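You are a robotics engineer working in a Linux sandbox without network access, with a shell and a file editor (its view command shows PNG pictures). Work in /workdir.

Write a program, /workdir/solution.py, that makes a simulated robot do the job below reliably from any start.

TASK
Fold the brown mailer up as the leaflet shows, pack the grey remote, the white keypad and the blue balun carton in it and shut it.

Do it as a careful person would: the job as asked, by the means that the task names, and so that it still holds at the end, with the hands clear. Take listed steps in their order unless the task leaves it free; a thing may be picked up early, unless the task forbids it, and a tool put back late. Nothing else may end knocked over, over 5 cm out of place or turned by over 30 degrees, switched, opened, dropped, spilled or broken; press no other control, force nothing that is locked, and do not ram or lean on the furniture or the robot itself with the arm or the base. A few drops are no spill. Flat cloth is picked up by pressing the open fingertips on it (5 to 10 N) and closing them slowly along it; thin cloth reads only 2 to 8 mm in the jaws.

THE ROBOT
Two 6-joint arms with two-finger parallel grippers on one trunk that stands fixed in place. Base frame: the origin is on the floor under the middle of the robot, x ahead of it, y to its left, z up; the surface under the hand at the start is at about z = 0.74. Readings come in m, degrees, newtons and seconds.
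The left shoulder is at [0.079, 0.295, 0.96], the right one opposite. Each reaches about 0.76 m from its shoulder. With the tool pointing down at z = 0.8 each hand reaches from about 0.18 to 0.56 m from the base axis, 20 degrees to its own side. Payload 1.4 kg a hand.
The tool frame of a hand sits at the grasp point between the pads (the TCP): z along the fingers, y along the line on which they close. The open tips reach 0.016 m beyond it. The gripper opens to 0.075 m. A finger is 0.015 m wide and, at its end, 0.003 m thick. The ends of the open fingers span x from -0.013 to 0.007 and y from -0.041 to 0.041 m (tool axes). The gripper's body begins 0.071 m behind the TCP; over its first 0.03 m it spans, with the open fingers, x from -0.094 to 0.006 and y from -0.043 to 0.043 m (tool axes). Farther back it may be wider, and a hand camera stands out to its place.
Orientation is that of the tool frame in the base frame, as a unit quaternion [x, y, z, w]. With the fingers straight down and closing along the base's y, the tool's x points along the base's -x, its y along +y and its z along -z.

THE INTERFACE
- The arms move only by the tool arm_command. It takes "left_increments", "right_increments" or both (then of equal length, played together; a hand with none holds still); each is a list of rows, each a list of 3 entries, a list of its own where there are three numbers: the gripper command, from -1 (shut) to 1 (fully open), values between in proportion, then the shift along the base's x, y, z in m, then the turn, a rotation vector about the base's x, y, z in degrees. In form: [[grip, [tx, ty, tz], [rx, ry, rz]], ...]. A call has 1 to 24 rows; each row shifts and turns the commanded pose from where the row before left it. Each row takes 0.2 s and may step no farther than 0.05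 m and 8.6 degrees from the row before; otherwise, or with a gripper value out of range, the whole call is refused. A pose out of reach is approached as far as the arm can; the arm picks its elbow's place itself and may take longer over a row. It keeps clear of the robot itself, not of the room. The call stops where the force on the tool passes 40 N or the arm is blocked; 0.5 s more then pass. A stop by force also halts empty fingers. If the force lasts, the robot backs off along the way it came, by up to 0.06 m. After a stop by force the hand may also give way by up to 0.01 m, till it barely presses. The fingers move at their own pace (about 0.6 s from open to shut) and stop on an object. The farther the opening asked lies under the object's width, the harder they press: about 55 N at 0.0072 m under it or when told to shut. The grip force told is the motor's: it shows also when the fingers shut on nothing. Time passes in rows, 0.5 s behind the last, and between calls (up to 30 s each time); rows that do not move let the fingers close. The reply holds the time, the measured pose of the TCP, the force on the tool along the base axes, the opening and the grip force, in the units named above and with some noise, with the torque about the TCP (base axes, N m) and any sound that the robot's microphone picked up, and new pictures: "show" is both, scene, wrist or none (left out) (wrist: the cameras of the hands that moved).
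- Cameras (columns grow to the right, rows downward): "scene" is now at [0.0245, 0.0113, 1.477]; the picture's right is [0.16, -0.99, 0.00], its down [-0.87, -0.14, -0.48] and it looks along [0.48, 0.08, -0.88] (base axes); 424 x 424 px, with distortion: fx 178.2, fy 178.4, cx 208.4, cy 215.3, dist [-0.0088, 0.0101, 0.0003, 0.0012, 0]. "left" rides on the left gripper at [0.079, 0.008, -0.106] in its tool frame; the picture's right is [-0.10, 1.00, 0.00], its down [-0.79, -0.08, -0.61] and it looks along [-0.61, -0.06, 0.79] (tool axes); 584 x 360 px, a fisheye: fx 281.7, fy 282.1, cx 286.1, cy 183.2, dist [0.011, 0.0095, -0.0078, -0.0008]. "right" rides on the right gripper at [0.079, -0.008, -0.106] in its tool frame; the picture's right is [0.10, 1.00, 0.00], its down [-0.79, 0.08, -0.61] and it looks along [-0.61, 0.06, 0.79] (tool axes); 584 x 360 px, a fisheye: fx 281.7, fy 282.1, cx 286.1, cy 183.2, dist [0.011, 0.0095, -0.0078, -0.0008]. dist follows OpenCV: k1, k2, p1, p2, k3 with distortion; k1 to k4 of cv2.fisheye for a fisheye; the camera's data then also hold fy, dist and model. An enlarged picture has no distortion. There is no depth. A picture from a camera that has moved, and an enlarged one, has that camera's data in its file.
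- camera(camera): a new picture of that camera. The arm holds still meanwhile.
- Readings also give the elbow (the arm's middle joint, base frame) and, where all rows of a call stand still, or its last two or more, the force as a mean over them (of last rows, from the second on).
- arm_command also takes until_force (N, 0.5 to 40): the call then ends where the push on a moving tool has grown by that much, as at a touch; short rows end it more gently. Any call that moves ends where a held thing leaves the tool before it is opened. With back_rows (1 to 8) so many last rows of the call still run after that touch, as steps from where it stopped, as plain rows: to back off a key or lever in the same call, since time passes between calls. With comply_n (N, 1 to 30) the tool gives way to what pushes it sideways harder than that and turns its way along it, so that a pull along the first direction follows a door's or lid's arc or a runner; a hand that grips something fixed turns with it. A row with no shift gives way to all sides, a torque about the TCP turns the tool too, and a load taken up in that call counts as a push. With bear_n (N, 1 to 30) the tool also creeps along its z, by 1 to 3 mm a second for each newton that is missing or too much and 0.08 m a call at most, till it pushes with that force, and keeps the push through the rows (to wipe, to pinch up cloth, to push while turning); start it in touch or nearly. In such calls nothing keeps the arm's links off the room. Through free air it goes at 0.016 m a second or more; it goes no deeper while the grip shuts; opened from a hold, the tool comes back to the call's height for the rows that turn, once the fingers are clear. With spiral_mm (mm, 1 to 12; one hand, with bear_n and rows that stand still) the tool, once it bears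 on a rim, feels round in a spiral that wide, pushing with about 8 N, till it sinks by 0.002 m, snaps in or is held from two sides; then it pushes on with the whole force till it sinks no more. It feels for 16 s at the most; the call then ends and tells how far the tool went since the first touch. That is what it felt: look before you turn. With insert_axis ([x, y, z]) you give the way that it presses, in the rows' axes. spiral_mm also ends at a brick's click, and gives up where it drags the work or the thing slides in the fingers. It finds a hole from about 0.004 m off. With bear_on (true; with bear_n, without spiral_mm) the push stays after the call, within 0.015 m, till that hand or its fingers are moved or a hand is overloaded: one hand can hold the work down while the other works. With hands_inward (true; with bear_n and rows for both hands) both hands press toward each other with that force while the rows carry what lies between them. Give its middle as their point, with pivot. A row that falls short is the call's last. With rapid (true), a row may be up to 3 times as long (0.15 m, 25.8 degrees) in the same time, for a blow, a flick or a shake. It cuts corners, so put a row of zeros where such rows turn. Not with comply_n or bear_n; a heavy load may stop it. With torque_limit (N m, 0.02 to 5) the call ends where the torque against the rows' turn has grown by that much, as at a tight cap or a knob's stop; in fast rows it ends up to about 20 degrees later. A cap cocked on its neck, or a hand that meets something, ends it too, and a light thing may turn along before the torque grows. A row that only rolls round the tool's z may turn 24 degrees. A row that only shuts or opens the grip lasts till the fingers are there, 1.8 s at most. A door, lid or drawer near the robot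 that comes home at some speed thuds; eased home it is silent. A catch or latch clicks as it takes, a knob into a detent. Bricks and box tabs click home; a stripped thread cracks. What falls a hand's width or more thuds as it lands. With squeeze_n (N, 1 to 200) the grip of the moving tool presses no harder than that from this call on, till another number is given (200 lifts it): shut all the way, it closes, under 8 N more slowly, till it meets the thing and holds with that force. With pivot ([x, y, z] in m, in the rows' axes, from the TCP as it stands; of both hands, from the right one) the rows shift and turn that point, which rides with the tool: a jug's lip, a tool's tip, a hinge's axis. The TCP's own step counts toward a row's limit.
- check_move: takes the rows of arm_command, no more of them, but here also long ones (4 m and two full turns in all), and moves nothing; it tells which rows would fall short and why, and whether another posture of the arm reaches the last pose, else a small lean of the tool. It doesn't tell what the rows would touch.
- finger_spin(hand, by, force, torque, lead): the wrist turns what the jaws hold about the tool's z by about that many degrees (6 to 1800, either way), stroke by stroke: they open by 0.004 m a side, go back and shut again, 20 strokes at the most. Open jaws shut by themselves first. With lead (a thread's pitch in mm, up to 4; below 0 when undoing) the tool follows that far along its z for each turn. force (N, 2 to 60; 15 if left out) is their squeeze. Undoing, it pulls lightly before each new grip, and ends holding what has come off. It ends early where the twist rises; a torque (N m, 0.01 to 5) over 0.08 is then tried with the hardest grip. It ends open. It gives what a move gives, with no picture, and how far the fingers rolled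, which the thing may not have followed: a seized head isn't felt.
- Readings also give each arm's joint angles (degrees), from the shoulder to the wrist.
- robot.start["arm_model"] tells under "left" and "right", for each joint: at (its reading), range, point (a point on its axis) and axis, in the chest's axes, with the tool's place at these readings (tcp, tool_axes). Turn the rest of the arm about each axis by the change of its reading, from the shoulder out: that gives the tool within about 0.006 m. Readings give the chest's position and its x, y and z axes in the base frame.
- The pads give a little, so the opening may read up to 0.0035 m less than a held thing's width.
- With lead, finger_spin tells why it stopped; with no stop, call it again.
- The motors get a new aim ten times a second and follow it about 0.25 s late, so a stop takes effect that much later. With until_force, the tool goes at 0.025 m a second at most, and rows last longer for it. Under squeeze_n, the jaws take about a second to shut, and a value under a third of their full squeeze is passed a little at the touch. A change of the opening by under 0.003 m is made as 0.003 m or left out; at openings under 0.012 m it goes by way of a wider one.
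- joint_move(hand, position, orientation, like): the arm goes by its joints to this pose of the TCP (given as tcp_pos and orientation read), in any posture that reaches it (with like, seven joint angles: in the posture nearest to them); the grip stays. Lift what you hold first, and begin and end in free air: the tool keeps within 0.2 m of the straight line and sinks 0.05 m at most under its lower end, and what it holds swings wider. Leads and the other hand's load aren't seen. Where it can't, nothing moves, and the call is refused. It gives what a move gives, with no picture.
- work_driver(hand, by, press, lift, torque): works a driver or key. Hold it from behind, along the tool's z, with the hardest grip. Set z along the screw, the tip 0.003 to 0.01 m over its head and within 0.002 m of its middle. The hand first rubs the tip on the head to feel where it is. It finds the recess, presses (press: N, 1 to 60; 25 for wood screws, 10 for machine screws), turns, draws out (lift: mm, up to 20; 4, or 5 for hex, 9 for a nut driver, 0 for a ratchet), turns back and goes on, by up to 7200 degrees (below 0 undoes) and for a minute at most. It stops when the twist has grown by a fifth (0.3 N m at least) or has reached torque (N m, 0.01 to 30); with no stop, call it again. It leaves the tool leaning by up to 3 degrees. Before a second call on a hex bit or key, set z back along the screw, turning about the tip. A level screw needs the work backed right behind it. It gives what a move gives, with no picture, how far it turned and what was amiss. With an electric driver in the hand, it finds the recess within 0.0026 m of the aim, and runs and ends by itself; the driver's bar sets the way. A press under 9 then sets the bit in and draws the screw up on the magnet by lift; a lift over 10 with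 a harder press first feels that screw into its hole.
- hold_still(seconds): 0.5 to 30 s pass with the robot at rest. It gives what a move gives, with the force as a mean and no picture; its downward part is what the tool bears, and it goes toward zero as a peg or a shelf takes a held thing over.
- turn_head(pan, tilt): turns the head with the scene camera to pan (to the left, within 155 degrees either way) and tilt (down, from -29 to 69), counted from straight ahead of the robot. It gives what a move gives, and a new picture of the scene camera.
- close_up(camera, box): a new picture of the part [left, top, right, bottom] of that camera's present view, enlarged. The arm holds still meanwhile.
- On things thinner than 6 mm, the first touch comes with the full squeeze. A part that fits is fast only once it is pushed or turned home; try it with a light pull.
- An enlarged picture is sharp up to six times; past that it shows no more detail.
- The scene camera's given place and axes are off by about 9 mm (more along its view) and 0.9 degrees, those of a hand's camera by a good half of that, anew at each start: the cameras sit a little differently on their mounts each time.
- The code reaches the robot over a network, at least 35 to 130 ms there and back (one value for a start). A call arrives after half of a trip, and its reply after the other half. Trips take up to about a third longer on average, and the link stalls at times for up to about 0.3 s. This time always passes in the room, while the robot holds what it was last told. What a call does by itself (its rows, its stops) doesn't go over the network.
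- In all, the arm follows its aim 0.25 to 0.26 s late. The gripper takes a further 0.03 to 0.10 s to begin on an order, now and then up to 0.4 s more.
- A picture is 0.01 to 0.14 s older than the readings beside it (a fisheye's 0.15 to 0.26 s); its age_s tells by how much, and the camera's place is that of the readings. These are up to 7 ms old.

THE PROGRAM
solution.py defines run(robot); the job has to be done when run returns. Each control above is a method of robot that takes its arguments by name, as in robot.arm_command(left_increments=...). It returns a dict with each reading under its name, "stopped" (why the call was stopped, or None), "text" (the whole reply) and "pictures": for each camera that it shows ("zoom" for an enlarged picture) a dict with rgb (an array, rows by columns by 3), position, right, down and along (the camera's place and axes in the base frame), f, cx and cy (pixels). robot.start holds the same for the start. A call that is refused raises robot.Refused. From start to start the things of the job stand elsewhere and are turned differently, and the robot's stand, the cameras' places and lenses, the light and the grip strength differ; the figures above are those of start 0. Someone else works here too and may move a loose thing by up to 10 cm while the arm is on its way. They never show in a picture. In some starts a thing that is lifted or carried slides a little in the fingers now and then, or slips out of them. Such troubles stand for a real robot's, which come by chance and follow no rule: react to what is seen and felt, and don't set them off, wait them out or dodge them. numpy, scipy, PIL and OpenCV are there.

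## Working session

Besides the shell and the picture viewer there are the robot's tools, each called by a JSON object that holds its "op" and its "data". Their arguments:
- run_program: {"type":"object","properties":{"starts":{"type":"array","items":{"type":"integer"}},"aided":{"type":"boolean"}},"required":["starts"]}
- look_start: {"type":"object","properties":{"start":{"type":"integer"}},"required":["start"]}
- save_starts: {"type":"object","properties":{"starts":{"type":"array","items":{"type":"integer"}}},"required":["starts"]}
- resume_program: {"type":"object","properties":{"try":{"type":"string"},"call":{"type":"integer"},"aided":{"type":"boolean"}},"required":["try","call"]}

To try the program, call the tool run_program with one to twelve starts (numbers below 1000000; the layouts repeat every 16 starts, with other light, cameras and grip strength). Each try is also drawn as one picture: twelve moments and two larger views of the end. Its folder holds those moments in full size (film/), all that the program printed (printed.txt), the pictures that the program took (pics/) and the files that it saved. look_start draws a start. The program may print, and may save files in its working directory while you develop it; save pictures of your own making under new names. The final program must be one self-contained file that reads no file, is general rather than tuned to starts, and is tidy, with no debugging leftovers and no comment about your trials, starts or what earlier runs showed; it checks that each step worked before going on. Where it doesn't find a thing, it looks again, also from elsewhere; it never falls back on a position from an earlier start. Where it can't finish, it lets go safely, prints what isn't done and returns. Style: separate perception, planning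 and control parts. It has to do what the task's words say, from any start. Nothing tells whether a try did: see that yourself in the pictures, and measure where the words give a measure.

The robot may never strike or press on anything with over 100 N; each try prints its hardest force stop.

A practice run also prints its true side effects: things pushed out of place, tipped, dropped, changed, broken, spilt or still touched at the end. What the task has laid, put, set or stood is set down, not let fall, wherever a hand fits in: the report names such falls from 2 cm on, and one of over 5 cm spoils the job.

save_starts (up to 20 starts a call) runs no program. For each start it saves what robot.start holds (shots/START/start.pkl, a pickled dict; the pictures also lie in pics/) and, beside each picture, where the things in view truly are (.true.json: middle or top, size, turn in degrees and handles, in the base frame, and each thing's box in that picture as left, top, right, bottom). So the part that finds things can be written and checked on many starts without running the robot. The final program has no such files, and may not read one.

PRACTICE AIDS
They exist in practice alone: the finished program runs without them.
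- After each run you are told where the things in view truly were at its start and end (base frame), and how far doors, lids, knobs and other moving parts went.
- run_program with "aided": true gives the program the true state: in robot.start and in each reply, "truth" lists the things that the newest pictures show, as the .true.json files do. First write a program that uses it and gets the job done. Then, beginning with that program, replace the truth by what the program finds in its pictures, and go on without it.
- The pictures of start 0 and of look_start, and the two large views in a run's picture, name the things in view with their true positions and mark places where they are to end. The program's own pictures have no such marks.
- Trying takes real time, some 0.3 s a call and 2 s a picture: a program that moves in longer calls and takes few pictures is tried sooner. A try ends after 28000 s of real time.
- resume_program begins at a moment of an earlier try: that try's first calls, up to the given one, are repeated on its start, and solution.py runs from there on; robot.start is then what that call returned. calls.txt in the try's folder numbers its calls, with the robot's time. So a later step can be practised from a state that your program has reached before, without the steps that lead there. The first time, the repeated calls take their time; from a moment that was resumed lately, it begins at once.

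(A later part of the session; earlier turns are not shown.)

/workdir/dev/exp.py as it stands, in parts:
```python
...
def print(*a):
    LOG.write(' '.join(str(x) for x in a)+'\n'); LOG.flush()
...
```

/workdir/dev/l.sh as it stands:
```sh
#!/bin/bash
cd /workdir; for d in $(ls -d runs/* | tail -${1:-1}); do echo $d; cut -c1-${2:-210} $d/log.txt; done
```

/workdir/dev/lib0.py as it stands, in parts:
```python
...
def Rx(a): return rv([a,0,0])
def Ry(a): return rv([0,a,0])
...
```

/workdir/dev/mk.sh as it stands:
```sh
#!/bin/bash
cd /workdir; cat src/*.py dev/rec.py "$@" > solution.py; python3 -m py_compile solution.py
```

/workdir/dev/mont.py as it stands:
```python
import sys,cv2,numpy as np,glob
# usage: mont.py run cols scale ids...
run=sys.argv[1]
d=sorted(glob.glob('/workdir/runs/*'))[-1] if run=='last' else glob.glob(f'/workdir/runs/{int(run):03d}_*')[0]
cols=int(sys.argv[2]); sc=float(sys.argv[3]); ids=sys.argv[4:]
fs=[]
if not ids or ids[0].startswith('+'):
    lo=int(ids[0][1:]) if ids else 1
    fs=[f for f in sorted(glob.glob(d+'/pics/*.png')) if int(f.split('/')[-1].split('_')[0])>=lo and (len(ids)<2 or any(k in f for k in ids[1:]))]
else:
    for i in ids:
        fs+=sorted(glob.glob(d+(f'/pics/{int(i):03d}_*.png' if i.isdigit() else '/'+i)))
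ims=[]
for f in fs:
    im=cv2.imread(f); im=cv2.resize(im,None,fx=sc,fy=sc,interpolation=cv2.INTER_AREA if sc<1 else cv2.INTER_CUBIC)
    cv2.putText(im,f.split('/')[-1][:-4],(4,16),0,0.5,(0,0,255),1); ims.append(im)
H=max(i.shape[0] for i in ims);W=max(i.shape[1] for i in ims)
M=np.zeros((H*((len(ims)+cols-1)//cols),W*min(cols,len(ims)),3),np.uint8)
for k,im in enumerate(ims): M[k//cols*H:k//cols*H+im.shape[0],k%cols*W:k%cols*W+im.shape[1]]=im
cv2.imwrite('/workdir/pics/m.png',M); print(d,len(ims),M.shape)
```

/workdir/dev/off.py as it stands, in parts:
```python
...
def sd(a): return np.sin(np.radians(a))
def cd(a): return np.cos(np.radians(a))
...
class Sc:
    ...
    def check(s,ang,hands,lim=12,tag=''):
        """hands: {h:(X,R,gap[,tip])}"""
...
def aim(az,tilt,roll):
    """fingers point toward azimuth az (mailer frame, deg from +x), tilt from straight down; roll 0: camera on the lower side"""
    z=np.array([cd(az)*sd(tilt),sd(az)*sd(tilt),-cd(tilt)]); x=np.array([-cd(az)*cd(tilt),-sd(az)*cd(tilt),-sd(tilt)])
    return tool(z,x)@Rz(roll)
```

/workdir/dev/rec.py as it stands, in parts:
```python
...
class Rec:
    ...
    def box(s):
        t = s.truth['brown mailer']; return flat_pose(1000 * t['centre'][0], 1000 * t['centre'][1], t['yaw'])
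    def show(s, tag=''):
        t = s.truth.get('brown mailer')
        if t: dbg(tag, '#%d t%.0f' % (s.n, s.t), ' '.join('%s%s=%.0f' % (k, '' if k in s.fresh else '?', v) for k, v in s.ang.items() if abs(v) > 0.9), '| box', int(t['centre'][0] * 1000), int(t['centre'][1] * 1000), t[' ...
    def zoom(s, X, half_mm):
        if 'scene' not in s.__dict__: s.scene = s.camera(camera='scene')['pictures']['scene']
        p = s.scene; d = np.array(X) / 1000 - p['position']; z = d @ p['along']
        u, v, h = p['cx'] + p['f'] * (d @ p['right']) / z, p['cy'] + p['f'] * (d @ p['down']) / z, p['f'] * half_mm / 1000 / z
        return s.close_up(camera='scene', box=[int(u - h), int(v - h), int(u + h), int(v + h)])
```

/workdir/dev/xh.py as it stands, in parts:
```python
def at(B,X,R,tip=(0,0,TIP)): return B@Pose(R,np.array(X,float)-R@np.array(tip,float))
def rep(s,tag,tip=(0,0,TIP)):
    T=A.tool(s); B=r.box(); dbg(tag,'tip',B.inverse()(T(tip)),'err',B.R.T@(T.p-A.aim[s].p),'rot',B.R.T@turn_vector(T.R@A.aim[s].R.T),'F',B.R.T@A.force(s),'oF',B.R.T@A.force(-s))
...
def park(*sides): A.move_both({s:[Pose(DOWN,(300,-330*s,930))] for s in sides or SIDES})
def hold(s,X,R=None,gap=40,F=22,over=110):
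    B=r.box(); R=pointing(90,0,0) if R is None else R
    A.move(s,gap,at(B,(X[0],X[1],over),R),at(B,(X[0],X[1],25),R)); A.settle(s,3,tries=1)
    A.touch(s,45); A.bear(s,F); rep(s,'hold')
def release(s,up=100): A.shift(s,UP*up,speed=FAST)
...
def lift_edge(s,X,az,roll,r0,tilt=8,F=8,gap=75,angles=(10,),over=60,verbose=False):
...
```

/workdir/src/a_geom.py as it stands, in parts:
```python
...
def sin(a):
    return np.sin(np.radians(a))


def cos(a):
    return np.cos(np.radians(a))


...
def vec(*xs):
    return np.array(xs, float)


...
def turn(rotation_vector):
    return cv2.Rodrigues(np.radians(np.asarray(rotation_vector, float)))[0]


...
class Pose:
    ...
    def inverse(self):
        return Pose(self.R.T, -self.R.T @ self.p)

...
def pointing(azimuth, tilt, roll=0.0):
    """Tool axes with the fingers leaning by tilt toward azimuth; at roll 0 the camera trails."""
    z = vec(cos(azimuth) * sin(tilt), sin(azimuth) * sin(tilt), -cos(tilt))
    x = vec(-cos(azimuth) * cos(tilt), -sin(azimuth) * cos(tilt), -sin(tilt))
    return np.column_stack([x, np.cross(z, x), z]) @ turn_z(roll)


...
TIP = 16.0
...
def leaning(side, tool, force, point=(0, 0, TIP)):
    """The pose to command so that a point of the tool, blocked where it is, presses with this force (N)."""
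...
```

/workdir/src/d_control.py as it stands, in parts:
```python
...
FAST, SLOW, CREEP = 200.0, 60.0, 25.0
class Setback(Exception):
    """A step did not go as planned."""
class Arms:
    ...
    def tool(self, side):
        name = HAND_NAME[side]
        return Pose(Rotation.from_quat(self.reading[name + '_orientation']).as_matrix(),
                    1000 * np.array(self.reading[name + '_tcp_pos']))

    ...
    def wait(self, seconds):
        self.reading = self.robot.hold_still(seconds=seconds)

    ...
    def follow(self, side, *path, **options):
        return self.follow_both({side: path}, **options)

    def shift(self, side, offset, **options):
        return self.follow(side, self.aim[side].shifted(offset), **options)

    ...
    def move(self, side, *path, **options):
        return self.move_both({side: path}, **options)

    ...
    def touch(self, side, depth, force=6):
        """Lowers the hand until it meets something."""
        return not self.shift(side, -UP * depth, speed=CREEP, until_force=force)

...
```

{"op": "resume_program", "data": {"try": "028_start8", "call": 48, "aided": true}}

```text
start 8: the program ran to its end; ended at 184 s after 84 calls; force stops 1, the hardest at 40 N; side effects: spares box is still touched; picture: runs/034_start8/film.png
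truly, at the start (base frame, m): brown mailer middle [0.404, -0.056, 0.741], turned -81.0 degrees; grey remote middle [0.433, 0.285, 0.748], turned -63.0 degrees; brown mailer inside top [0.408, -0.055, 0.743], turned -81.0 degrees; white keypad middle [0.31, -0.368, 0.748], turned 151.0 degrees; blue balun carton middle [0.486, -0.356, 0.748], turned 136.0 degrees; brown mailer left front ear middle [0.298, 0.049, 0.741], turned to -0.0 degrees (shut 90.0, open 0.0); brown mailer right front ear middle [0.334, -0.188, 0.741], turned to -0.0 degrees (shut 90.0, open 0.0); brown mailer left outer wall middle [0.384, 0.075, 0.741], turned to -0.0 degrees (shut 90.0, open 0.0); brown mailer left wall top middle [0.378, 0.111, 0.741], turned to 0.0 degrees (shut 90.0, open 0.0); brown mailer front wall middle [0.315, -0.069, 0.741], turned to 0.0 degrees (shut 90.0, open 0.0); brown mailer right wall top middle [0.429, -0.223, 0.741], turned to 0.0 degrees (shut 90.0, open 0.0); brown mailer right inner wall middle [0.435, -0.259, 0.741], turned to 0.0 degrees (shut 90.0, open 0.0); brown mailer left inner wall middle [0.372, 0.147, 0.741], turned to 0.0 degrees (shut 90.0, open 0.0); brown mailer right outer wall middle [0.424, -0.186, 0.741], turned to -0.0 degrees (shut 90.0, open 0.0); brown mailer left back ear middle [0.473, 0.076, 0.741], turned to 0.0 degrees (shut 90.0, open 0.0); brown mailer right back ear middle [0.509, -0.161, 0.741], turned to 0.0 degrees (shut 90.0, open 0.0)
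truly, at the end (base frame, m): brown mailer middle [0.398, 0.005, 0.741], turned -94.0 degrees; grey remote middle [0.438, 0.289, 0.748], turned -62.0 degrees; brown mailer inside top [0.402, 0.005, 0.743], turned -94.0 degrees; white keypad middle [0.31, -0.368, 0.748], turned 151.0 degrees; blue balun carton middle [0.486, -0.356, 0.748], turned 136.0 degrees; brown mailer right front ear middle [0.302, -0.108, 0.749], turned to 17.3 degrees (shut 90.0, open 0.0); brown mailer back wall middle [0.488, -0.001, 0.741], turned to 0.0 degrees (shut 90.0, open 0.0); brown mailer right outer wall middle [0.389, -0.127, 0.742], turned to 0.0 degrees (shut 90.0, open 0.0); brown mailer right wall top middle [0.387, -0.163, 0.742], turned to -0.0 degrees (shut 90.0, open 0.0); brown mailer left outer wall middle [0.407, 0.137, 0.742], turned to 0.3 degrees (shut 90.0, open 0.0); brown mailer left back ear middle [0.495, 0.119, 0.742], turned to 0.3 degrees (shut 90.0, open 0.0); brown mailer front wall middle [0.309, 0.011, 0.742], turned to 0.1 degrees (shut 90.0, open 0.0); brown mailer right inner wall middle [0.385, -0.2, 0.742], turned to -0.0 degrees (shut 90.0, open 0.0); brown mailer left wall top middle [0.41, 0.174, 0.742], turned to 0.1 degrees (shut 90.0, open 0.0); brown mailer left front ear middle [0.318, 0.131, 0.742], turned to 0.1 degrees (shut 90.0, open 0.0); brown mailer lid middle [0.576, -0.007, 0.741], turned to -0.0 degrees (shut 90.0, open 0.0)
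truly, parts that move: brown mailer left front ear turns from 90 (shut) to 0 (open) degrees: -0 at the start, -0 to 0.1 on the way, 0.1 at the end; brown mailer right front ear turns from 90 (shut) to 0 (open) degrees: -0 at the start, -0 to 50 on the way, 17.3 at the end; brown mailer left outer wall turns from 90 (shut) to 0 (open) degrees: -0 at the start, -0 to 0.4 on the way, 0.3 at the end; brown mailer left wall top turns from 90 (shut) to 0 (open) degrees: 0 at the start, 0 to 0.1 on the way, 0.1 at the end; brown mailer front wall turns from 90 (shut) to 0 (open) degrees: 0 at the start, 0 to 0.4 on the way, 0.1 at the end; brown mailer right wall top turns from 90 (shut) to 0 (open) degrees: 0 at the start, 0 to 0 on the way, -0 at the end; brown mailer right inner wall turns from 90 (shut) to 0 (open) degrees: 0 at the start, 0 to 0 on the way, -0 at the end; brown mailer left inner wall turns from 90 (shut) to 0 (open) degrees: 0 at the start, 0 to 0 on the way, 0 at the end
```

```bash
cd /workdir; dev/l.sh
```

```text
runs/034_start8
edge tilt 8 F 8 [161.1 -92.5   1. ] [152.3 -92.6   0.6] [152.3 -92.8   0.7] F [2.  4.4 4.1] 8:5(0.6) 12:8(0.6) 16:12(0.6) 20:17(0.4) 25:22(0.3) 30:26(0.3) 36:32(-0.1) 42:36(-0.3)
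let go #15 t92 fearR=12 | box 399 -6 -88.0 
flat #18 t98 fearR=10 | box 399 -6 -88.0 
edge tilt 8 F 12 [162.2 -90.8   1.1] [151.3 -91.1   0.7] [150.  -91.9   0.8] F [4.2 4.9 3.4] 8:16(1.6) 12:19(1.5) 16:24(2.2) 20:27(2.6) 25:38(5.9) 30:50(10.6)
let go #30 t110 fearR=22 | box 399 -6 -88.0 
flat #33 t116 fearR=11 | box 399 -6 -88.0 
edge tilt 8 F 16 [161.3 -90.9   0.7] [151.  -88.8   0.5] [148.1 -90.    0.8] F [8.6 0.1 2.4] 8:17(2.1) 12:21(2.7) 16:28(4.0) 20:37(8.6)
let go #43 t127 fearR=16 | box 399 -5 -88.0 
flat #46 t133 fearR=10 | box 399 -5 -88.0 
edge tilt 4 F 12 [159.1 -88.2   1.2] [151.2 -88.7   1.1] [150.1 -89.2   0.9] F [4.7 4.8 2.6] 8:17(1.3) 12:21(1.8) 16:24(2.1) 20:28(2.6) 25:40(6.4)
let go #57 t144 fearR=16 | box 399 -5 -88.0 
flat #60 t150 fearR=11 | box 399 -5 -88.0 
edge tilt 4 F 16 [161.2 -89.5   1.1] [151.2 -89.9   0.7] [147.6 -92.    1.1] F [ 9.6 -0.2  1.9] 8:16(2.7) 12:20(3.3) 16:23(3.8) 20:29(4.7) 25:41(9.7)
let go #71 t162 fearR=17 | box 398 -4 -89.0 
flat #74 t168 fearR=11 | box 398 -4 -89.0 
  STOP 79 stopped in row 4 (left hand): the force on the tool passed its limit at 40 N (the readings
edge tilt 12 F 16 [159.3 -91.2   0.7] [148.6 -92.5   0.1] [144.2 -96.4   0.9] F [-0.2 -0.3 -1.7] 8:26(15.2)
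let go #81 t178 fearR=17 | box 398 5 -94.0 
flat #84 t184 fearR=17 | box 398 5 -94.0 
```

```bash
cd /workdir; cat >> dev/xh.py <<'E'
def lift_ear(s,e,to=50):
    B=r.box()
    for tilt,F in ((8,8),(5,9),(11,10),(8,11)):
        ok=lift_edge(s,(s*146.5,e*85),90+90*s,90*s,52,tilt,F,angles=(8,16,25,35,45),over=70)
        if ok: A.wait(4)
        A.shift(s,B.R@vec(s*50,0,20),speed=FAST); r.show('let go')
        if ok: return
    raise Setback('ear')
E
cat > dev/x5.py <<'E'
def body():
    B=r.box(); s=1; e=-1
    lift_ear(s,e)
    R=pointing(180,54,90)
    A.move(s,0,at(B,(180,e*100,45),R)); A.move(s,at(B,(165,e*100,14),R)); rep(s,'ready')
    A.touch(s,35,9); rep(s,'touch'); z0=B.inverse()(A.tool(s)((0,0,TIP)))[2]; r.zoom(B((120,-80,0)),100)
    for x in (140,115,105,95,85,75,65):
        A.follow(s,leaning(s,at(B,(x,e*100,z0+max(0,105-x)/4),R),B.R@vec(-2,0,-1)),speed=30); rep(s,x); r.show()
    r.zoom(B((120,-80,0)),100)
    for th in (20,40,60):
        A.follow(s,leaning(s,at(B,(65,e*(56.5+47*cos(th)),z0+47*sin(th)),R),B.R@vec(0,0,0)),speed=30); rep(s,th); r.show()
    r.zoom(B((120,-80,0)),100)
E
dev/mk.sh dev/xh.py dev/x5.py
```

```text
(no output)
```

{"op": "resume_program", "data": {"try": "028_start8", "call": 48, "aided": true}}

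```text
start 8: the program ran to its end; ended at 120 s after 39 calls; force stops 0; side effects: spares box is still touched; spares box right front ear is still touched; picture: runs/035_start8/film.png
truly, at the start (base frame, m): brown mailer middle [0.404, -0.056, 0.741], turned -81.0 degrees; grey remote middle [0.433, 0.285, 0.748], turned -63.0 degrees; brown mailer inside top [0.408, -0.055, 0.743], turned -81.0 degrees; white keypad middle [0.31, -0.368, 0.748], turned 151.0 degrees; blue balun carton middle [0.486, -0.356, 0.748], turned 136.0 degrees; brown mailer left front ear middle [0.298, 0.049, 0.741], turned to -0.0 degrees (shut 90.0, open 0.0); brown mailer right front ear middle [0.334, -0.188, 0.741], turned to -0.0 degrees (shut 90.0, open 0.0); brown mailer left outer wall middle [0.384, 0.075, 0.741], turned to -0.0 degrees (shut 90.0, open 0.0); brown mailer left wall top middle [0.378, 0.111, 0.741], turned to 0.0 degrees (shut 90.0, open 0.0); brown mailer front wall middle [0.315, -0.069, 0.741], turned to 0.0 degrees (shut 90.0, open 0.0); brown mailer right wall top middle [0.429, -0.223, 0.741], turned to 0.0 degrees (shut 90.0, open 0.0); brown mailer right inner wall middle [0.435, -0.259, 0.741], turned to 0.0 degrees (shut 90.0, open 0.0); brown mailer left inner wall middle [0.372, 0.147, 0.741], turned to 0.0 degrees (shut 90.0, open 0.0); brown mailer right outer wall middle [0.424, -0.186, 0.741], turned to -0.0 degrees (shut 90.0, open 0.0); brown mailer left back ear middle [0.473, 0.076, 0.741], turned to 0.0 degrees (shut 90.0, open 0.0); brown mailer right back ear middle [0.509, -0.161, 0.741], turned to 0.0 degrees (shut 90.0, open 0.0)
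truly, at the end (base frame, m): brown mailer middle [0.398, 0.004, 0.749], turned -94.0 degrees; grey remote middle [0.438, 0.289, 0.748], turned -61.0 degrees; brown mailer inside top [0.402, 0.003, 0.75], turned -94.0 degrees; white keypad middle [0.31, -0.368, 0.748], turned 151.0 degrees; blue balun carton middle [0.486, -0.356, 0.748], turned 136.0 degrees; brown mailer right front ear middle [0.314, -0.094, 0.79], turned to 69.6 degrees (shut 90.0, open 0.0); brown mailer back wall middle [0.487, -0.003, 0.741], turned to 7.2 degrees (shut 90.0, open 0.0); brown mailer right outer wall middle [0.388, -0.128, 0.749], turned to 0.8 degrees (shut 90.0, open 0.0); brown mailer left outer wall middle [0.407, 0.135, 0.749], turned to 1.0 degrees (shut 90.0, open 0.0); brown mailer front wall middle [0.311, 0.01, 0.768], turned to 15.5 degrees (shut 90.0, open 0.0); brown mailer left back ear middle [0.494, 0.117, 0.742], turned to 0.2 degrees (shut 90.0, open 0.0); brown mailer right wall top middle [0.386, -0.165, 0.75], turned to -0.1 degrees (shut 90.0, open 0.0); brown mailer right inner wall middle [0.383, -0.201, 0.75], turned to -0.0 degrees (shut 90.0, open 0.0); brown mailer left wall top middle [0.41, 0.172, 0.75], turned to -0.1 degrees (shut 90.0, open 0.0); brown mailer left front ear middle [0.321, 0.129, 0.768], turned to 0.1 degrees (shut 90.0, open 0.0); brown mailer lid middle [0.575, -0.009, 0.742], turned to -0.0 degrees (shut 90.0, open 0.0)
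truly, parts that move: brown mailer left front ear turns from 90 (shut) to 0 (open) degrees: -0 at the start, -0 to 0.1 on the way, 0.1 at the end; brown mailer right front ear turns from 90 (shut) to 0 (open) degrees: -0 at the start, -0 to 69.6 on the way, 69.6 at the end; brown mailer left outer wall turns from 90 (shut) to 0 (open) degrees: -0 at the start, -0 to 1 on the way, 1 at the end; brown mailer left wall top turns from 90 (shut) to 0 (open) degrees: 0 at the start, -0.1 to 0.1 on the way, -0.1 at the end; brown mailer front wall turns from 90 (shut) to 0 (open) degrees: 0 at the start, 0 to 15.5 on the way, 15.5 at the end; brown mailer right wall top turns from 90 (shut) to 0 (open) degrees: 0 at the start, -0.1 to 0 on the way, -0.1 at the end; brown mailer right inner wall turns from 90 (shut) to 0 (open) degrees: 0 at the start, 0 to 0 on the way, -0 at the end; brown mailer left inner wall turns from 90 (shut) to 0 (open) degrees: 0 at the start, 0 to 0 on the way, 0 at the end
```

```bash
cd /workdir; dev/l.sh 1 150; python3 dev/mont.py last 3 1 +49 zoom
```

```text
runs/035_start8
edge tilt 8 F 8 [162.2 -93.8   1.1] [152.3 -92.9   0.5] [152.3 -93.1   0.8] F [2.8 2.5 3.3] 8:5(0.7) 16:12(0.8) 25:0(14.8)
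let go #10 t88  | box 400 -6 -88.0 
edge tilt 5 F 9 [164.5 -96.9   1.2] [152.8 -95.8   1.1] [152.3 -96.    0.7] F [3.1 3.6 3.3] 8:6(0.4) 16:13(0.4) 25:22(0.2) 35:31(-0.3) 45:41(-0.7)
let go #22 t105 fearR=19 | box 399 -6 -88.0 
ready tip [ 164.6 -103.    16.2] err [-0.3 -3.9  2. ] rot [0.7 0.9 1.1] F [0.6 0.4 1.8] oF [-0.8  0.7 23.7]
touch tip [161.8 -98.5   5.6] err [0. 0. 0.] rot [0. 0. 0.] F [ 1.   0.9 -3.4] oF [-2.1  0.9 22.7]
140 tip [139.8 -99.1   6.9] err [0.7 0.  0.8] rot [1.  0.2 0.6] F [ 1.9  2.2 -3.6] oF [-0.7  1.3 22.8]
 #28 t111 fearR=19 | box 399 -6 -88.0 
115 tip [ 122.4 -102.9    6.5] err [ 4.3 -4.5  0.7] rot [-0.6 -0.5  0.5] F [14.3 -0.3  4.8] oF [-2.9  2.5 23.3]
 #29 t112 fearR=34 | box 400 -4 -89.0 
105 tip [116.9 -97.5   6.2] err [ 2.4 -1.9  0.4] rot [ 0.2 -0.4  0.8] F [ 2.1  1.1 -0.6] oF [-4.2  0.8 24.7]
 #30 t113 fearR=43 | box 401 -1 -91.0 
95 tip [106.2 -98.3   7.4] err [ 1.7 -2.2 -0.9] rot [ 0.4 -0.2  0.6] F [ 1.5  1.3 -4.1] oF [-2.6  1.7 24.6]
 #31 t114 fearR=54 | box 401 -1 -91.0 
85 tip [101.1 -98.5   3.1] err [ 6.2 -2.  -7.2] rot [ 0.5 -2.4  0.4] F [ 5.9  2.4 -4.7] oF [-3.9  1.8 25.1]
 #32 t115 fearR=59 | box 401 -1 -91.0 
75 tip [ 98.8 -99.6   1.7] err [ 10.   -5.  -10.8] rot [ 0.  -3.8  0.4] F [ 8.7  2.3 -6. ] oF [-3.   1.4 24.5]
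 #33 t116 fearR=62 front=2 | box 400 1 -92.0 
65 tip [ 96.6 -97.2   2.6] err [ 12.6  -7.8 -12.2] rot [-0.8 -4.5  0.5] F [ 8.4  1.6 -7. ] oF [-4.1 -0.8 21.6]
 #34 t117 fearR=66 front=7 | box 397 3 -94.0 
20 tip [ 97.4 -96.1   7.2] err [ 11.7  -6.3 -13.3] rot [-0.3 -4.9  0.3] F [  5.2   1.9 -10.7] oF [-3.   2.7 24.5]
 #36 t118 fearR=67 front=10 | box 397 4 -94.0 tilt 1
40 tip [ 97.4 -93.5  18.6] err [ 12.3 -11.6 -16. ] rot [-1.5 -5.7  0.3] F [  6.   -4.2 -10.9] oF [-3.1  2.3 25.4]
 #37 t119 fearR=69 back=4 front=13 | box 397 4 -94.0 tilt 4
60 tip [ 99.  -88.7  28.4] err [ 15.  -17.9 -16.6] rot [-3.8 -6.5  0.2] F [ 4.8 -7.4 -4.3] oF [-3.1  1.9 24.4]
 #38 t120 fearR=70 back=7 outerL=1 front=16 | box 398 4 -94.0 tilt 7
/workdir/runs/035_start8 3 (424, 1272, 3)
```

View /workdir/pics/m.png

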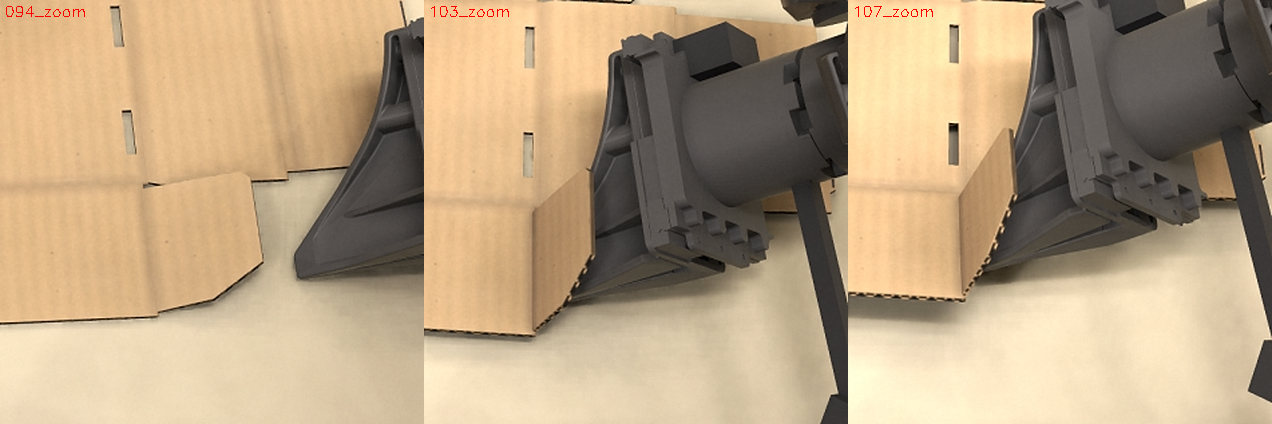

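```bash
cd /workdir; cat >> dev/xh.py <<'E'
def sled(s,e,y,az,tilt=66,x1=78,to=50,gap=75):
    B=r.box(); R=pointing(az,tilt,90*s); tip=(0,-np.sign(R[2,1])*gap/2,TIP)
    A.move(s,gap,at(B,(s*175,e*y,45),R,tip)); A.move(s,at(B,(s*160,e*y,16),R,tip)); rep(s,'ready',tip)
    A.touch(s,35,9); rep(s,'touch',tip); z0=B.inverse()(A.tool(s)(tip))[2]
    for x in (130,105,95,85,x1):
        A.follow(s,leaning(s,at(B,(s*x,e*y,z0),R,tip),B.R@vec(-2*s,0,-1),tip),speed=30); rep(s,x,tip); r.show()
    r.zoom(B((120*s,80*e,0)),120); r0=y-56.5
    for th in (15,30,to):
        A.follow(s,leaning(s,at(B,(s*x1,e*(56.5+r0*cos(th)),z0+r0*sin(th)-2),R,tip),B.R@(4*vec(0,-e*sin(th),cos(th))),tip),speed=30); rep(s,th,tip); r.show()
    r.zoom(B((120*s,80*e,0)),120); A.wait(8)
    A.shift(s,B.R@vec(s*90,0,10),speed=100); r.show('out')
E
sed -i 's/((8,8),(5,9),(11,10),(8,11))/((6,9),(9,10),(3,10),(7,11))/; s/angles=(8,16,25,35,45)/angles=(8,16,24,32,40)/' dev/xh.py
cat > dev/x5.py <<'E'
def body():
    release(-1,40); hold(-1,(-55,-25),pointing(70,0,0),F=28,over=40)
    lift_ear(1,-1)
    sled(1,-1,100,180)
E
dev/mk.sh dev/xh.py dev/x5.py
```

```text
(no output)
```

{"op": "resume_program", "data": {"try": "028_start8", "call": 48, "aided": true}}

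```text
start 8: the program ran to its end; ended at 126 s after 34 calls; force stops 0; side effects: spares box is still touched; picture: runs/036_start8/film.png
truly, at the start (base frame, m): brown mailer middle [0.404, -0.056, 0.741], turned -81.0 degrees; grey remote middle [0.433, 0.285, 0.748], turned -63.0 degrees; brown mailer inside top [0.408, -0.055, 0.743], turned -81.0 degrees; white keypad middle [0.31, -0.368, 0.748], turned 151.0 degrees; blue balun carton middle [0.486, -0.356, 0.748], turned 136.0 degrees; brown mailer left front ear middle [0.298, 0.049, 0.741], turned to -0.0 degrees (shut 90.0, open 0.0); brown mailer right front ear middle [0.334, -0.188, 0.741], turned to -0.0 degrees (shut 90.0, open 0.0); brown mailer left outer wall middle [0.384, 0.075, 0.741], turned to -0.0 degrees (shut 90.0, open 0.0); brown mailer left wall top middle [0.378, 0.111, 0.741], turned to 0.0 degrees (shut 90.0, open 0.0); brown mailer front wall middle [0.315, -0.069, 0.741], turned to 0.0 degrees (shut 90.0, open 0.0); brown mailer right wall top middle [0.429, -0.223, 0.741], turned to 0.0 degrees (shut 90.0, open 0.0); brown mailer right inner wall middle [0.435, -0.259, 0.741], turned to 0.0 degrees (shut 90.0, open 0.0); brown mailer left inner wall middle [0.372, 0.147, 0.741], turned to 0.0 degrees (shut 90.0, open 0.0); brown mailer right outer wall middle [0.424, -0.186, 0.741], turned to -0.0 degrees (shut 90.0, open 0.0); brown mailer left back ear middle [0.473, 0.076, 0.741], turned to 0.0 degrees (shut 90.0, open 0.0); brown mailer right back ear middle [0.509, -0.161, 0.741], turned to 0.0 degrees (shut 90.0, open 0.0)
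truly, at the end (base frame, m): brown mailer middle [0.399, -0.002, 0.741], turned -89.0 degrees; grey remote middle [0.433, 0.285, 0.748], turned -63.0 degrees; brown mailer inside top [0.403, -0.002, 0.743], turned -89.0 degrees; white keypad middle [0.31, -0.368, 0.748], turned 151.0 degrees; blue balun carton middle [0.486, -0.356, 0.748], turned 136.0 degrees; brown mailer left outer wall middle [0.395, 0.13, 0.742], turned to 0.2 degrees (shut 90.0, open 0.0); brown mailer right front ear middle [0.321, -0.121, 0.766], turned to 27.1 degrees (shut 90.0, open 0.0); brown mailer front wall middle [0.312, -0.004, 0.756], turned to 25.4 degrees (shut 90.0, open 0.0); brown mailer left front ear middle [0.31, 0.116, 0.755], turned to 0.2 degrees (shut 90.0, open 0.0); brown mailer left wall top middle [0.395, 0.167, 0.742], turned to 0.0 degrees (shut 90.0, open 0.0); brown mailer right wall top middle [0.403, -0.171, 0.742], turned to -0.0 degrees (shut 90.0, open 0.0); brown mailer right inner wall middle [0.404, -0.207, 0.742], turned to -0.0 degrees (shut 90.0, open 0.0); brown mailer right outer wall middle [0.402, -0.134, 0.742], turned to 0.4 degrees (shut 90.0, open 0.0); brown mailer back wall middle [0.489, 0.0, 0.742], turned to -0.0 degrees (shut 90.0, open 0.0); brown mailer left back ear middle [0.484, 0.12, 0.742], turned to 0.2 degrees (shut 90.0, open 0.0); brown mailer left inner wall middle [0.394, 0.203, 0.742], turned to 0.0 degrees (shut 90.0, open 0.0)
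truly, parts that move: brown mailer left front ear turns from 90 (shut) to 0 (open) degrees: -0 at the start, -0 to 0.2 on the way, 0.2 at the end; brown mailer right front ear turns from 90 (shut) to 0 (open) degrees: -0 at the start, -0 to 51 on the way, 27.1 at the end; brown mailer left outer wall turns from 90 (shut) to 0 (open) degrees: -0 at the start, -0 to 0.3 on the way, 0.2 at the end; brown mailer left wall top turns from 90 (shut) to 0 (open) degrees: 0 at the start, 0 to 0.1 on the way, 0 at the end; brown mailer front wall turns from 90 (shut) to 0 (open) degrees: 0 at the start, 0 to 47.7 on the way, 25.4 at the end; brown mailer right wall top turns from 90 (shut) to 0 (open) degrees: 0 at the start, 0 to 0 on the way, -0 at the end; brown mailer right inner wall turns from 90 (shut) to 0 (open) degrees: 0 at the start, 0 to 0 on the way, -0 at the end; brown mailer left inner wall turns from 90 (shut) to 0 (open) degrees: 0 at the start, 0 to 0 on the way, 0 at the end
```

```bash
cd /workdir; dev/l.sh 1 150; python3 dev/mont.py last 3 1 +49 zoom
```

```text
runs/036_start8
hold tip [-55.7 -26.7  -0.4] err [-1.3 -3.  -5.3] rot [-0.8  0.3 -0.3] F [-1.1  1.9 28.7] oF [-0.  -0.6  0.2]
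edge tilt 6 F 9 [162.  -94.2   1.3] [152.7 -94.6   2.2] [152.3 -96.6   1.2] F [ 3.5  5.1 -2.2] 8:8(0.5) 16:14(0.3) 24:22(0.2) 32:30(-0.2) 40:37(-0.4)
let go #18 t101 fearR=17 | box 399 -6 -88.0 
ready tip [ 159.2 -105.5   18.7] err [-0.1 -5.9  2.7] rot [0.6 1.1 1. ] F [0.8 0.6 2.3] oF [-0.7  2.7 28.4]
touch tip [155.1 -99.    7.7] err [0. 0. 0.] rot [0. 0. 0.] F [ 2.7  2.5 -3.4] oF [-1.2  3.  27.6]
130 tip [ 132.2 -102.3    8.1] err [ 2.4 -2.5  0.1] rot [ 0.4 -0.7  0.5] F [ 4.9  1.8 -2. ] oF [-1.   3.2 27.5]
 #22 t108 fearR=16 | box 399 -6 -88.0 
105 tip [111.6 -99.3   4.9] err [ 3.   0.3 -3. ] rot [ 1.  -1.7  0.4] F [ 2.4  1.9 -0.4] oF [-2.4  1.9 28.1]
 #23 t109 fearR=27 | box 399 -3 -88.0 
95 tip [102.6 -99.9   3.8] err [ 3.8 -0.4 -4.1] rot [ 1.1 -2.   0.6] F [ 4.3  0.  -0.8] oF [-2.3  3.2 28. ]
 #24 t110 fearR=32 front=2 | box 399 -3 -88.0 
85 tip [  94.9 -100.3    1.8] err [ 5.2 -0.4 -6. ] rot [ 0.6 -3.   0.2] F [ 6.   0.7 -1.8] oF [-1.8  2.7 28.4]
 #25 t111 fearR=35 front=6 | box 399 -3 -88.0 
78 tip [ 93.3 -98.8   1.2] err [ 7.6 -0.7 -6.6] rot [-0.4 -3.4 -0.5] F [13.3 -1.4  6. ] oF [-1.7  2.3 27.9]
 #26 t112 fearR=38 front=8 | box 398 -2 -89.0 
15 tip [ 93.2 -97.4   5.2] err [  8.   -1.  -17.5] rot [-0.1 -5.9 -0.9] F [  4.3  -0.2 -11.8] oF [-2.2  2.9 29.3]
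 #29 t113 fearR=42 front=12 | box 398 -2 -89.0 
30 tip [ 93.4 -94.   14.5] err [  7.6  -3.3 -17.7] rot [-0.8 -6.1 -0.9] F [  2.9  -1.8 -13.9] oF [-2.7  1.7 29.6]
 #30 t114 fearR=48 front=26 | box 398 -2 -89.0 
50 tip [ 94.3 -86.6  24.7] err [  7.9  -7.2 -17.3] rot [-1.8 -5.8 -0.6] F [  2.2  -4.3 -12.8] oF [-1.2  2.7 28.5]
 #31 t115 fearR=51 front=45 | box 398 -2 -89.0 
out #34 t126 fearR=27 front=25 | box 399 -2 -89.0 
/workdir/runs/036_start8 2 (424, 848, 3)
```

View /workdir/pics/m.png

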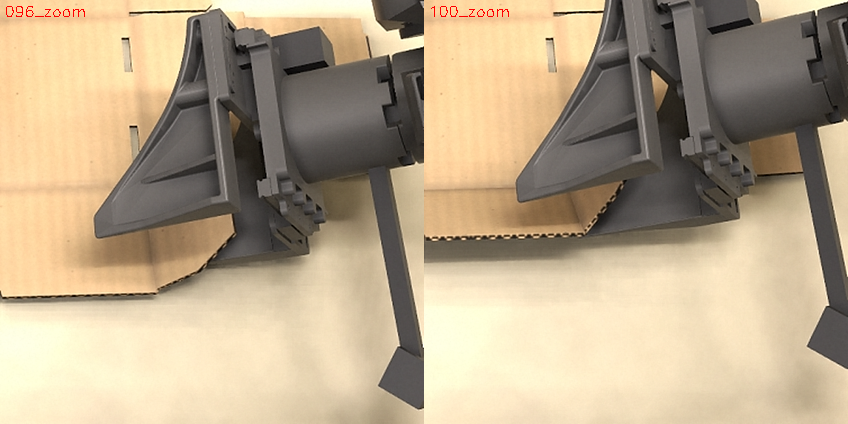

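```bash
cd /workdir; cat > dev/t5.py <<'E'
exec(open('/workdir/dev/off.py').read())
S=Sc(0.40)
def lean(R,ax,ay): return Ry(ay)@Rx(ax)@R
for name,H in (('A',((-65,22,3),aim(70,0,0),40)),('B',((-65,22,3),lean(aim(70,0,0),0,-12),0))):
    print(name)
    for th,ax,ay,gap in ((25,15,20,55),(60,15,20,55),(100,10,20,45),(148,0,20,35)):
        R=lean(aim(90,0,-90),ax,ay); X=(72,-56.5-47*cd(th)-2*sd(th),1.5+47*sd(th)-2*cd(th)); tip=(0,gap/2,16)
        S.check({'front':th},{'left':H,'right':(X,R,gap,tip)},tag=str(th))
print('back')
S=Sc(0.39)
H=((-65,25,3),aim(70,0,0),40)
for az in (180,190,200):
  for th in (0,20,40):
    R=aim(az,60,90); r0=35
    S.check({'front':88,'back':th,'bearR':35},{'left':H,'right':((90,56.5+r0*cd(th),r0*sd(th)),R,75,(0,-37.5,16))},tag='az%d %d'%(az,th),lim=8)
H=((-150,-20,3),aim(90,0,0),40)
for th,x,r0 in ((20,125,80),(50,110,80),(90,90,80),(120,85,80),(148,85,80)):
    R=aim(185,50,90); S.check({'front':88,'back':th,'bearR':15},{'left':H,'right':((x,56.5+r0*cd(th)+6*sd(th),r0*sd(th)-6*cd(th)),R,0)},tag='fold %d'%th,lim=8)
E
python3 dev/t5.py
```

```text
A
25 | l q[32 58 70 53 90 12] tip/base:0 | r q[ 43  20 134   1  86 -43] tip/front:-0 | arms 68 (rail,finger)
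60 | l q[32 58 70 53 90 12] tip/base:0 | r q[ 41  18 129   8  85 -45] tip/front:-0 finger/front:4 | arms 70 (wrist,finger)
100 | l q[32 58 70 53 90 12] tip/base:0 | r q[ 36  24 119  18  80 -50] tip/front:1 | arms 48 (wrist,finger)
148 | l q[32 58 70 53 90 12] tip/base:0 | r q[ 31  37 102  30  73 -57] tip/front:-1 | arms 30 (rail,finger)
B
25 | l q[28 52 81 41 79  8] tip/base:-0 | r q[ 43  20 134   1  86 -43] tip/front:-0 | arms 82 (rail,finger)
60 | l q[28 52 81 41 79  8] tip/base:-0 | r q[ 41  18 129   8  85 -45] tip/front:-0 finger/front:4 | arms 83 (rail,finger)
100 | l q[28 52 81 41 79  8] tip/base:-0 | r q[ 36  24 119  18  80 -50] tip/front:1 | arms 73 (rail,finger)
148 | l q[28 52 81 41 79  8] tip/base:-0 | r q[ 31  37 102  30  73 -57] tip/front:-1 | arms 44 (rail,finger)
back
az180 0 | l q[32 56 72 51 90 12] tip/base:0 | r q[ 9 61 80 24 31 17] tip/back:-1 tip/bearR:-1 finger/bearR:-0 | arms 44 (finger,tip)
az180 20 | l q[32 56 72 51 90 12] tip/base:0 | r q[ 9 59 81 25 31 17] tip/back:-1 tip/bearR:-1 finger/bearR:-1 finger/wingR:3 | arms 42 (finger,tip)
az180 40 | l q[32 56 72 51 90 12] tip/base:0 | r q[ 9 56 83 25 31 17] tip/back:-0 tip/bearR:-0 finger/bearR:-1 rail/wingR:2 | arms 41 (finger,tip)
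az190 0 | l q[32 56 72 51 90 12] tip/base:0 | r q[ 9 71 58 52 30 -1] tip/back:-1 tip/bearR:-1 finger/bearR:-1 | arms 44 (finger,tip)
az190 20 | l q[32 56 72 51 90 12] tip/base:0 | r q[ 9 69 60 52 30 -1] tip/back:-0 tip/bearR:-1 finger/bearR:1 finger/wingR:-1 rail/wingR:4 | arms 42 (finger,tip)
az190 40 | l q[32 56 72 51 90 12] tip/base:0 | r q[10 66 63 52 30 -1] tip/back:0 tip/bearR:-0 finger/bearR:2 rail/wingR:0 | arms 42 (finger,tip)
az200 0 | l q[32 56 72 51 90 12] tip/base:0 | r UNREACH tip/back:-0 tip/bearR:-1 finger/bearR:-1 finger/wingR:4 | arms 46 (finger,tip)
az200 20 | l q[32 56 72 51 90 12] tip/base:0 | r UNREACH tip/back:-1 tip/bearR:-1 tip/wingR:2 finger/bearR:2 finger/wingR:-1 rail/wingR:1 | arms 45 (finger,tip)
az200 40 | l q[32 56 72 51 90 12] tip/base:0 | r q[ 11  82  30  83  31 -18] tip/back:-0 tip/bearR:-0 finger/bearR:4 rail/wingR:-0 motor/wingR:3 | arms 45 (finger,tip)
fold 20 | l q[ 23  40 103  36  90  23] tip/outerL:0 tip/topL:0 tip/innerL:0 | r q[ 4 78 41 62 40 -1] tip/wingR:0 finger/wingR:0 | arms 242 (finger,tip)
fold 50 | l q[ 23  40 103  36  90  23] tip/outerL:0 tip/topL:0 tip/innerL:0 | r q[ 6 66 57 56 40  2] tip/wingR:-0 finger/wingR:-1 | arms 217 (finger,tip)
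fold 90 | l q[ 23  40 103  36  90  23] tip/outerL:0 tip/topL:0 tip/innerL:0 finger/bearL:2 finger/wingL:1 rail/wingL:2 motor/wingL:2 wrist/wingL:0 | r q[ 9 51 81 43 40  7] tip/lid:1 tip/wingR:-1 finger/wingR:0 rail/wingR:3 | arms 191 (finger,tip)
fold 120 | l q[ 23  40 103  36  90  23] tip/outerL:0 tip/topL:0 tip/innerL:0 finger/bearL:-0 finger/wingL:-0 rail/wingL:-0 motor/wingL:1 camarm/wingL:1 | r q[11 44 96 33 40  9] tip/lid:-0 tip/wingR:-0 | arms 187 (finger,tip)
fold 148 | l q[ 23  40 103  36  90  23] tip/bearL:3 tip/outerL:0 tip/topL:0 tip/innerL:0 finger/bearL:-1 finger/wingL:0 | r q[ 12  42 107  23  40  11] tip/lid:-0 tip/wingR:-0 | arms 191 (finger,tip)
```

```bash
cd /workdir; tail -1 runs/036_start8/calls.txt; cat >> dev/xh.py <<'E'
def lean(R,ax,ay): return turn((0,ay,0))@turn((ax,0,0))@R
def fold_front(to,start=15,x=72):
    B=r.box(); s=1
    def P(th,r0=47,F=0,dz=0):
        gap=np.interp(th,(60,148),(55,35)); R=lean(pointing(90,0,-90),np.interp(th,(60,148),(15,0)),20); tip=(0,gap/2,TIP)
        T=at(B,(x,-56.5-r0*cos(th)-2*sin(th),1.5+r0*sin(th)-2*cos(th)+dz),R,tip)
        return gap,leaning(s,T,B.R@vec(0,sin(th),cos(th))*F,tip)
    A.move(s,*P(10,75,0,90)); A.move(s,*P(10,75))
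    for th in [a for a in (15,30,50,70,90,110,130) if start<=a<to]+[to]:
        A.follow(s,*P(th,F=5*(th>15)),speed=50); rep(s,th,(0,A.opening[s]/2,TIP)); r.show()
    for k in range(3): A.wait(5); r.show()
    r.zoom(B((0,-30,30)),160)
    A.follow(s,P(to-25)[1],P(to-50)[1],P(to-75)[1],P(to-85,80)[1],P(to-85,80,0,50)[1],speed=100); r.show('out'); A.wait(10); r.show()
E
cat > dev/x5.py <<'E'
def body():
    release(-1,40); hold(-1,(-65,22),lean(pointing(70,0,0),0,-12),gap=0,F=26,over=40)
    fold_front(148)
    release(-1,60); hold(-1,(-60,5),pointing(0,0,0),gap=60,F=26,over=100)
    park(1); r.zoom(r.box()((0,0,30)),200)
E
dev/mk.sh dev/xh.py dev/x5.py
```

```text
82 125.5 s arm_command
```

{"op": "resume_program", "data": {"try": "036_start8", "call": 82, "aided": true}}

```text
start 8: the program ran to its end; ended at 186 s after 30 calls; force stops 0; side effects: spares box is still touched; picture: runs/037_start8/film.png
truly, at the start (base frame, m): brown mailer middle [0.404, -0.056, 0.741], turned -81.0 degrees; grey remote middle [0.433, 0.285, 0.748], turned -63.0 degrees; brown mailer inside top [0.408, -0.055, 0.743], turned -81.0 degrees; white keypad middle [0.31, -0.368, 0.748], turned 151.0 degrees; blue balun carton middle [0.486, -0.356, 0.748], turned 136.0 degrees; brown mailer left front ear middle [0.298, 0.049, 0.741], turned to -0.0 degrees (shut 90.0, open 0.0); brown mailer right front ear middle [0.334, -0.188, 0.741], turned to -0.0 degrees (shut 90.0, open 0.0); brown mailer left outer wall middle [0.384, 0.075, 0.741], turned to -0.0 degrees (shut 90.0, open 0.0); brown mailer left wall top middle [0.378, 0.111, 0.741], turned to 0.0 degrees (shut 90.0, open 0.0); brown mailer front wall middle [0.315, -0.069, 0.741],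 turned to 0.0 degrees (shut 90.0, open 0.0); brown mailer right wall top middle [0.429, -0.223, 0.741], turned to 0.0 degrees (shut 90.0, open 0.0); brown mailer right inner wall middle [0.435, -0.259, 0.741], turned to 0.0 degrees (shut 90.0, open 0.0); brown mailer left inner wall middle [0.372, 0.147, 0.741], turned to 0.0 degrees (shut 90.0, open 0.0); brown mailer right outer wall middle [0.424, -0.186, 0.741], turned to -0.0 degrees (shut 90.0, open 0.0); brown mailer left back ear middle [0.473, 0.076, 0.741], turned to 0.0 degrees (shut 90.0, open 0.0); brown mailer right back ear middle [0.509, -0.161, 0.741], turned to 0.0 degrees (shut 90.0, open 0.0)
truly, at the end (base frame, m): brown mailer middle [0.41, -0.008, 0.741], turned -82.0 degrees; grey remote middle [0.433, 0.285, 0.748], turned -63.0 degrees; brown mailer inside top [0.414, -0.007, 0.743], turned -82.0 degrees; white keypad middle [0.31, -0.368, 0.748], turned 151.0 degrees; blue balun carton middle [0.486, -0.356, 0.748], turned 136.0 degrees; brown mailer left outer wall middle [0.391, 0.123, 0.742], turned to 0.0 degrees (shut 90.0, open 0.0); brown mailer left back ear middle [0.481, 0.124, 0.742], turned to 0.2 degrees (shut 90.0, open 0.0); brown mailer back wall middle [0.5, 0.005, 0.742], turned to 0.0 degrees (shut 90.0, open 0.0); brown mailer front wall middle [0.336, -0.019, 0.769], turned to 55.0 degrees (shut 90.0, open 0.0); brown mailer left front ear middle [0.319, 0.1, 0.768], turned to 0.2 degrees (shut 90.0, open 0.0); brown mailer left wall top middle [0.386, 0.159, 0.742], turned to 0.0 degrees (shut 90.0, open 0.0); brown mailer left inner wall middle [0.381, 0.195, 0.742], turned to 0.0 degrees (shut 90.0, open 0.0); brown mailer left lid wing middle [0.571, 0.129,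 0.742], turned to 0.2 degrees (shut 90.0, open 0.0); brown mailer lid middle [0.587, 0.018, 0.742], turned to -0.0 degrees (shut 90.0, open 0.0); brown mailer right outer wall middle [0.429, -0.138, 0.742], turned to 0.2 degrees (shut 90.0, open 0.0); brown mailer right front ear middle [0.362, -0.133, 0.774], turned to 26.1 degrees (shut 90.0, open 0.0)
truly, parts that move: brown mailer left front ear turns from 90 (shut) to 0 (open) degrees: -0 at the start, -0 to 0.2 on the way, 0.2 at the end; brown mailer right front ear turns from 90 (shut) to 0 (open) degrees: -0 at the start, -0 to 51 on the way, 26.1 at the end; brown mailer left outer wall turns from 90 (shut) to 0 (open) degrees: -0 at the start, -0 to 0.3 on the way, 0 at the end; brown mailer left wall top turns from 90 (shut) to 0 (open) degrees: 0 at the start, 0 to 0.1 on the way, 0 at the end; brown mailer front wall turns from 90 (shut) to 0 (open) degrees: 0 at the start, 0 to 95.3 on the way, 55 at the end; brown mailer right wall top turns from 90 (shut) to 0 (open) degrees: 0 at the start, 0 to 0.6 on the way, 0.6 at the end; brown mailer right inner wall turns from 90 (shut) to 0 (open) degrees: 0 at the start, 0 to 0 on the way, -0 at the end; brown mailer left inner wall turns from 90 (shut) to 0 (open) degrees: 0 at the start, 0 to 0 on the way, 0 at the end
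```

```bash
cd /workdir; dev/l.sh 1 150; python3 dev/mont.py last 3 1 +101 zoom
```

```text
runs/037_start8
hold tip [-61.5  19.7   1.3] err [ 0.8 -2.3 -4.9] rot [-0.6  0.4 -0.2] F [-3.7  1.4 27.4] oF [-0.5  0.3  0.7]
15 tip [  74.2 -105.2   11.4] err [ 2.2 -2.7 -0.4] rot [-0.2 -0.  -0.2] F [ 2.1 -5.2  1.1] oF [-5.   2.2 28.3]
 #9 t139 fearR=27 front=32 | box 399 -2 -89.0 
30 tip [ 73.1 -94.3  22.4] err [ 3.  -4.5 -4.5] rot [-0.5 -0.2 -0. ] F [-1.4 -3.5 -5. ] oF [-4.6  1.  27.4]
 #10 t140 fearR=27 front=45 | box 399 -2 -89.0 
50 tip [ 70.6 -82.9  35.3] err [ 1.9 -4.4 -5. ] rot [-0.6 -0.4  0.1] F [-0.5 -2.2 -7.8] oF [-4.7  2.6 28.4]
 #11 t141 fearR=27 front=59 | box 399 -3 -88.0 
70 tip [ 71.2 -71.1  45.5] err [ 3.4 -4.7 -3.2] rot [-0.4 -0.8 -0.3] F [ 2.8 -8.5 -2.2] oF [-4.8  2.7 27. ]
 #12 t142 fearR=27 front=72 | box 401 -4 -87.0 
90 tip [ 71.1 -57.2  48.8] err [ 2.4 -5.8 -2.4] rot [-0.6 -0.1 -0.9] F [ 2.3 -8.6  1.4] oF [-5.4  2.6 27.7]
 #13 t142 fearR=27 front=87 | box 402 -4 -87.0 
110 tip [ 70.4 -50.4  46.3] err [  1.1 -12.2  -2. ] rot [-2.4 -0.  -1.1] F [ 1.4 -9.2  3.6] oF [-4.2  2.3 27.5]
 #14 t143 fearR=27 front=95 | box 402 -4 -86.0 
130 tip [ 69.4 -51.1  38.2] err [  2.4 -17.6  -1.3] rot [-3.3 -0.  -1.2] F [  0.9 -10.9   4.3] oF [-5.   2.5 27. ]
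 #15 t144 fearR=27 front=95 | box 407 -6 -84.0 
148 tip [ 68.4 -52.9  28.7] err [  2.1 -23.1   0.7] rot [-4.8 -0.2 -1.1] F [  0.4 -12.1   5. ] oF [-4.   2.7 26.7]
 #16 t145 fearR=27 front=95 | box 409 -7 -83.0 
 #17 t151 fearR=26 front=95 | box 409 -7 -82.0 
 #18 t156 fearR=26 front=95 | box 410 -7 -82.0 
 #19 t162 fearR=26 front=95 | box 410 -7 -82.0 
out #22 t164 fearR=26 front=55 | box 410 -7 -82.0 
 #23 t175 fearR=26 front=55 | box 410 -8 -82.0 
hold tip [-59.8   6.8  -1.5] err [-2.6 -1.9 -5.2] rot [-0.5  0.8  0. ] F [ 4.4  2.2 26.9] oF [ 0.2  0.3 -0.2]
/workdir/runs/037_start8 2 (424, 848, 3)
```

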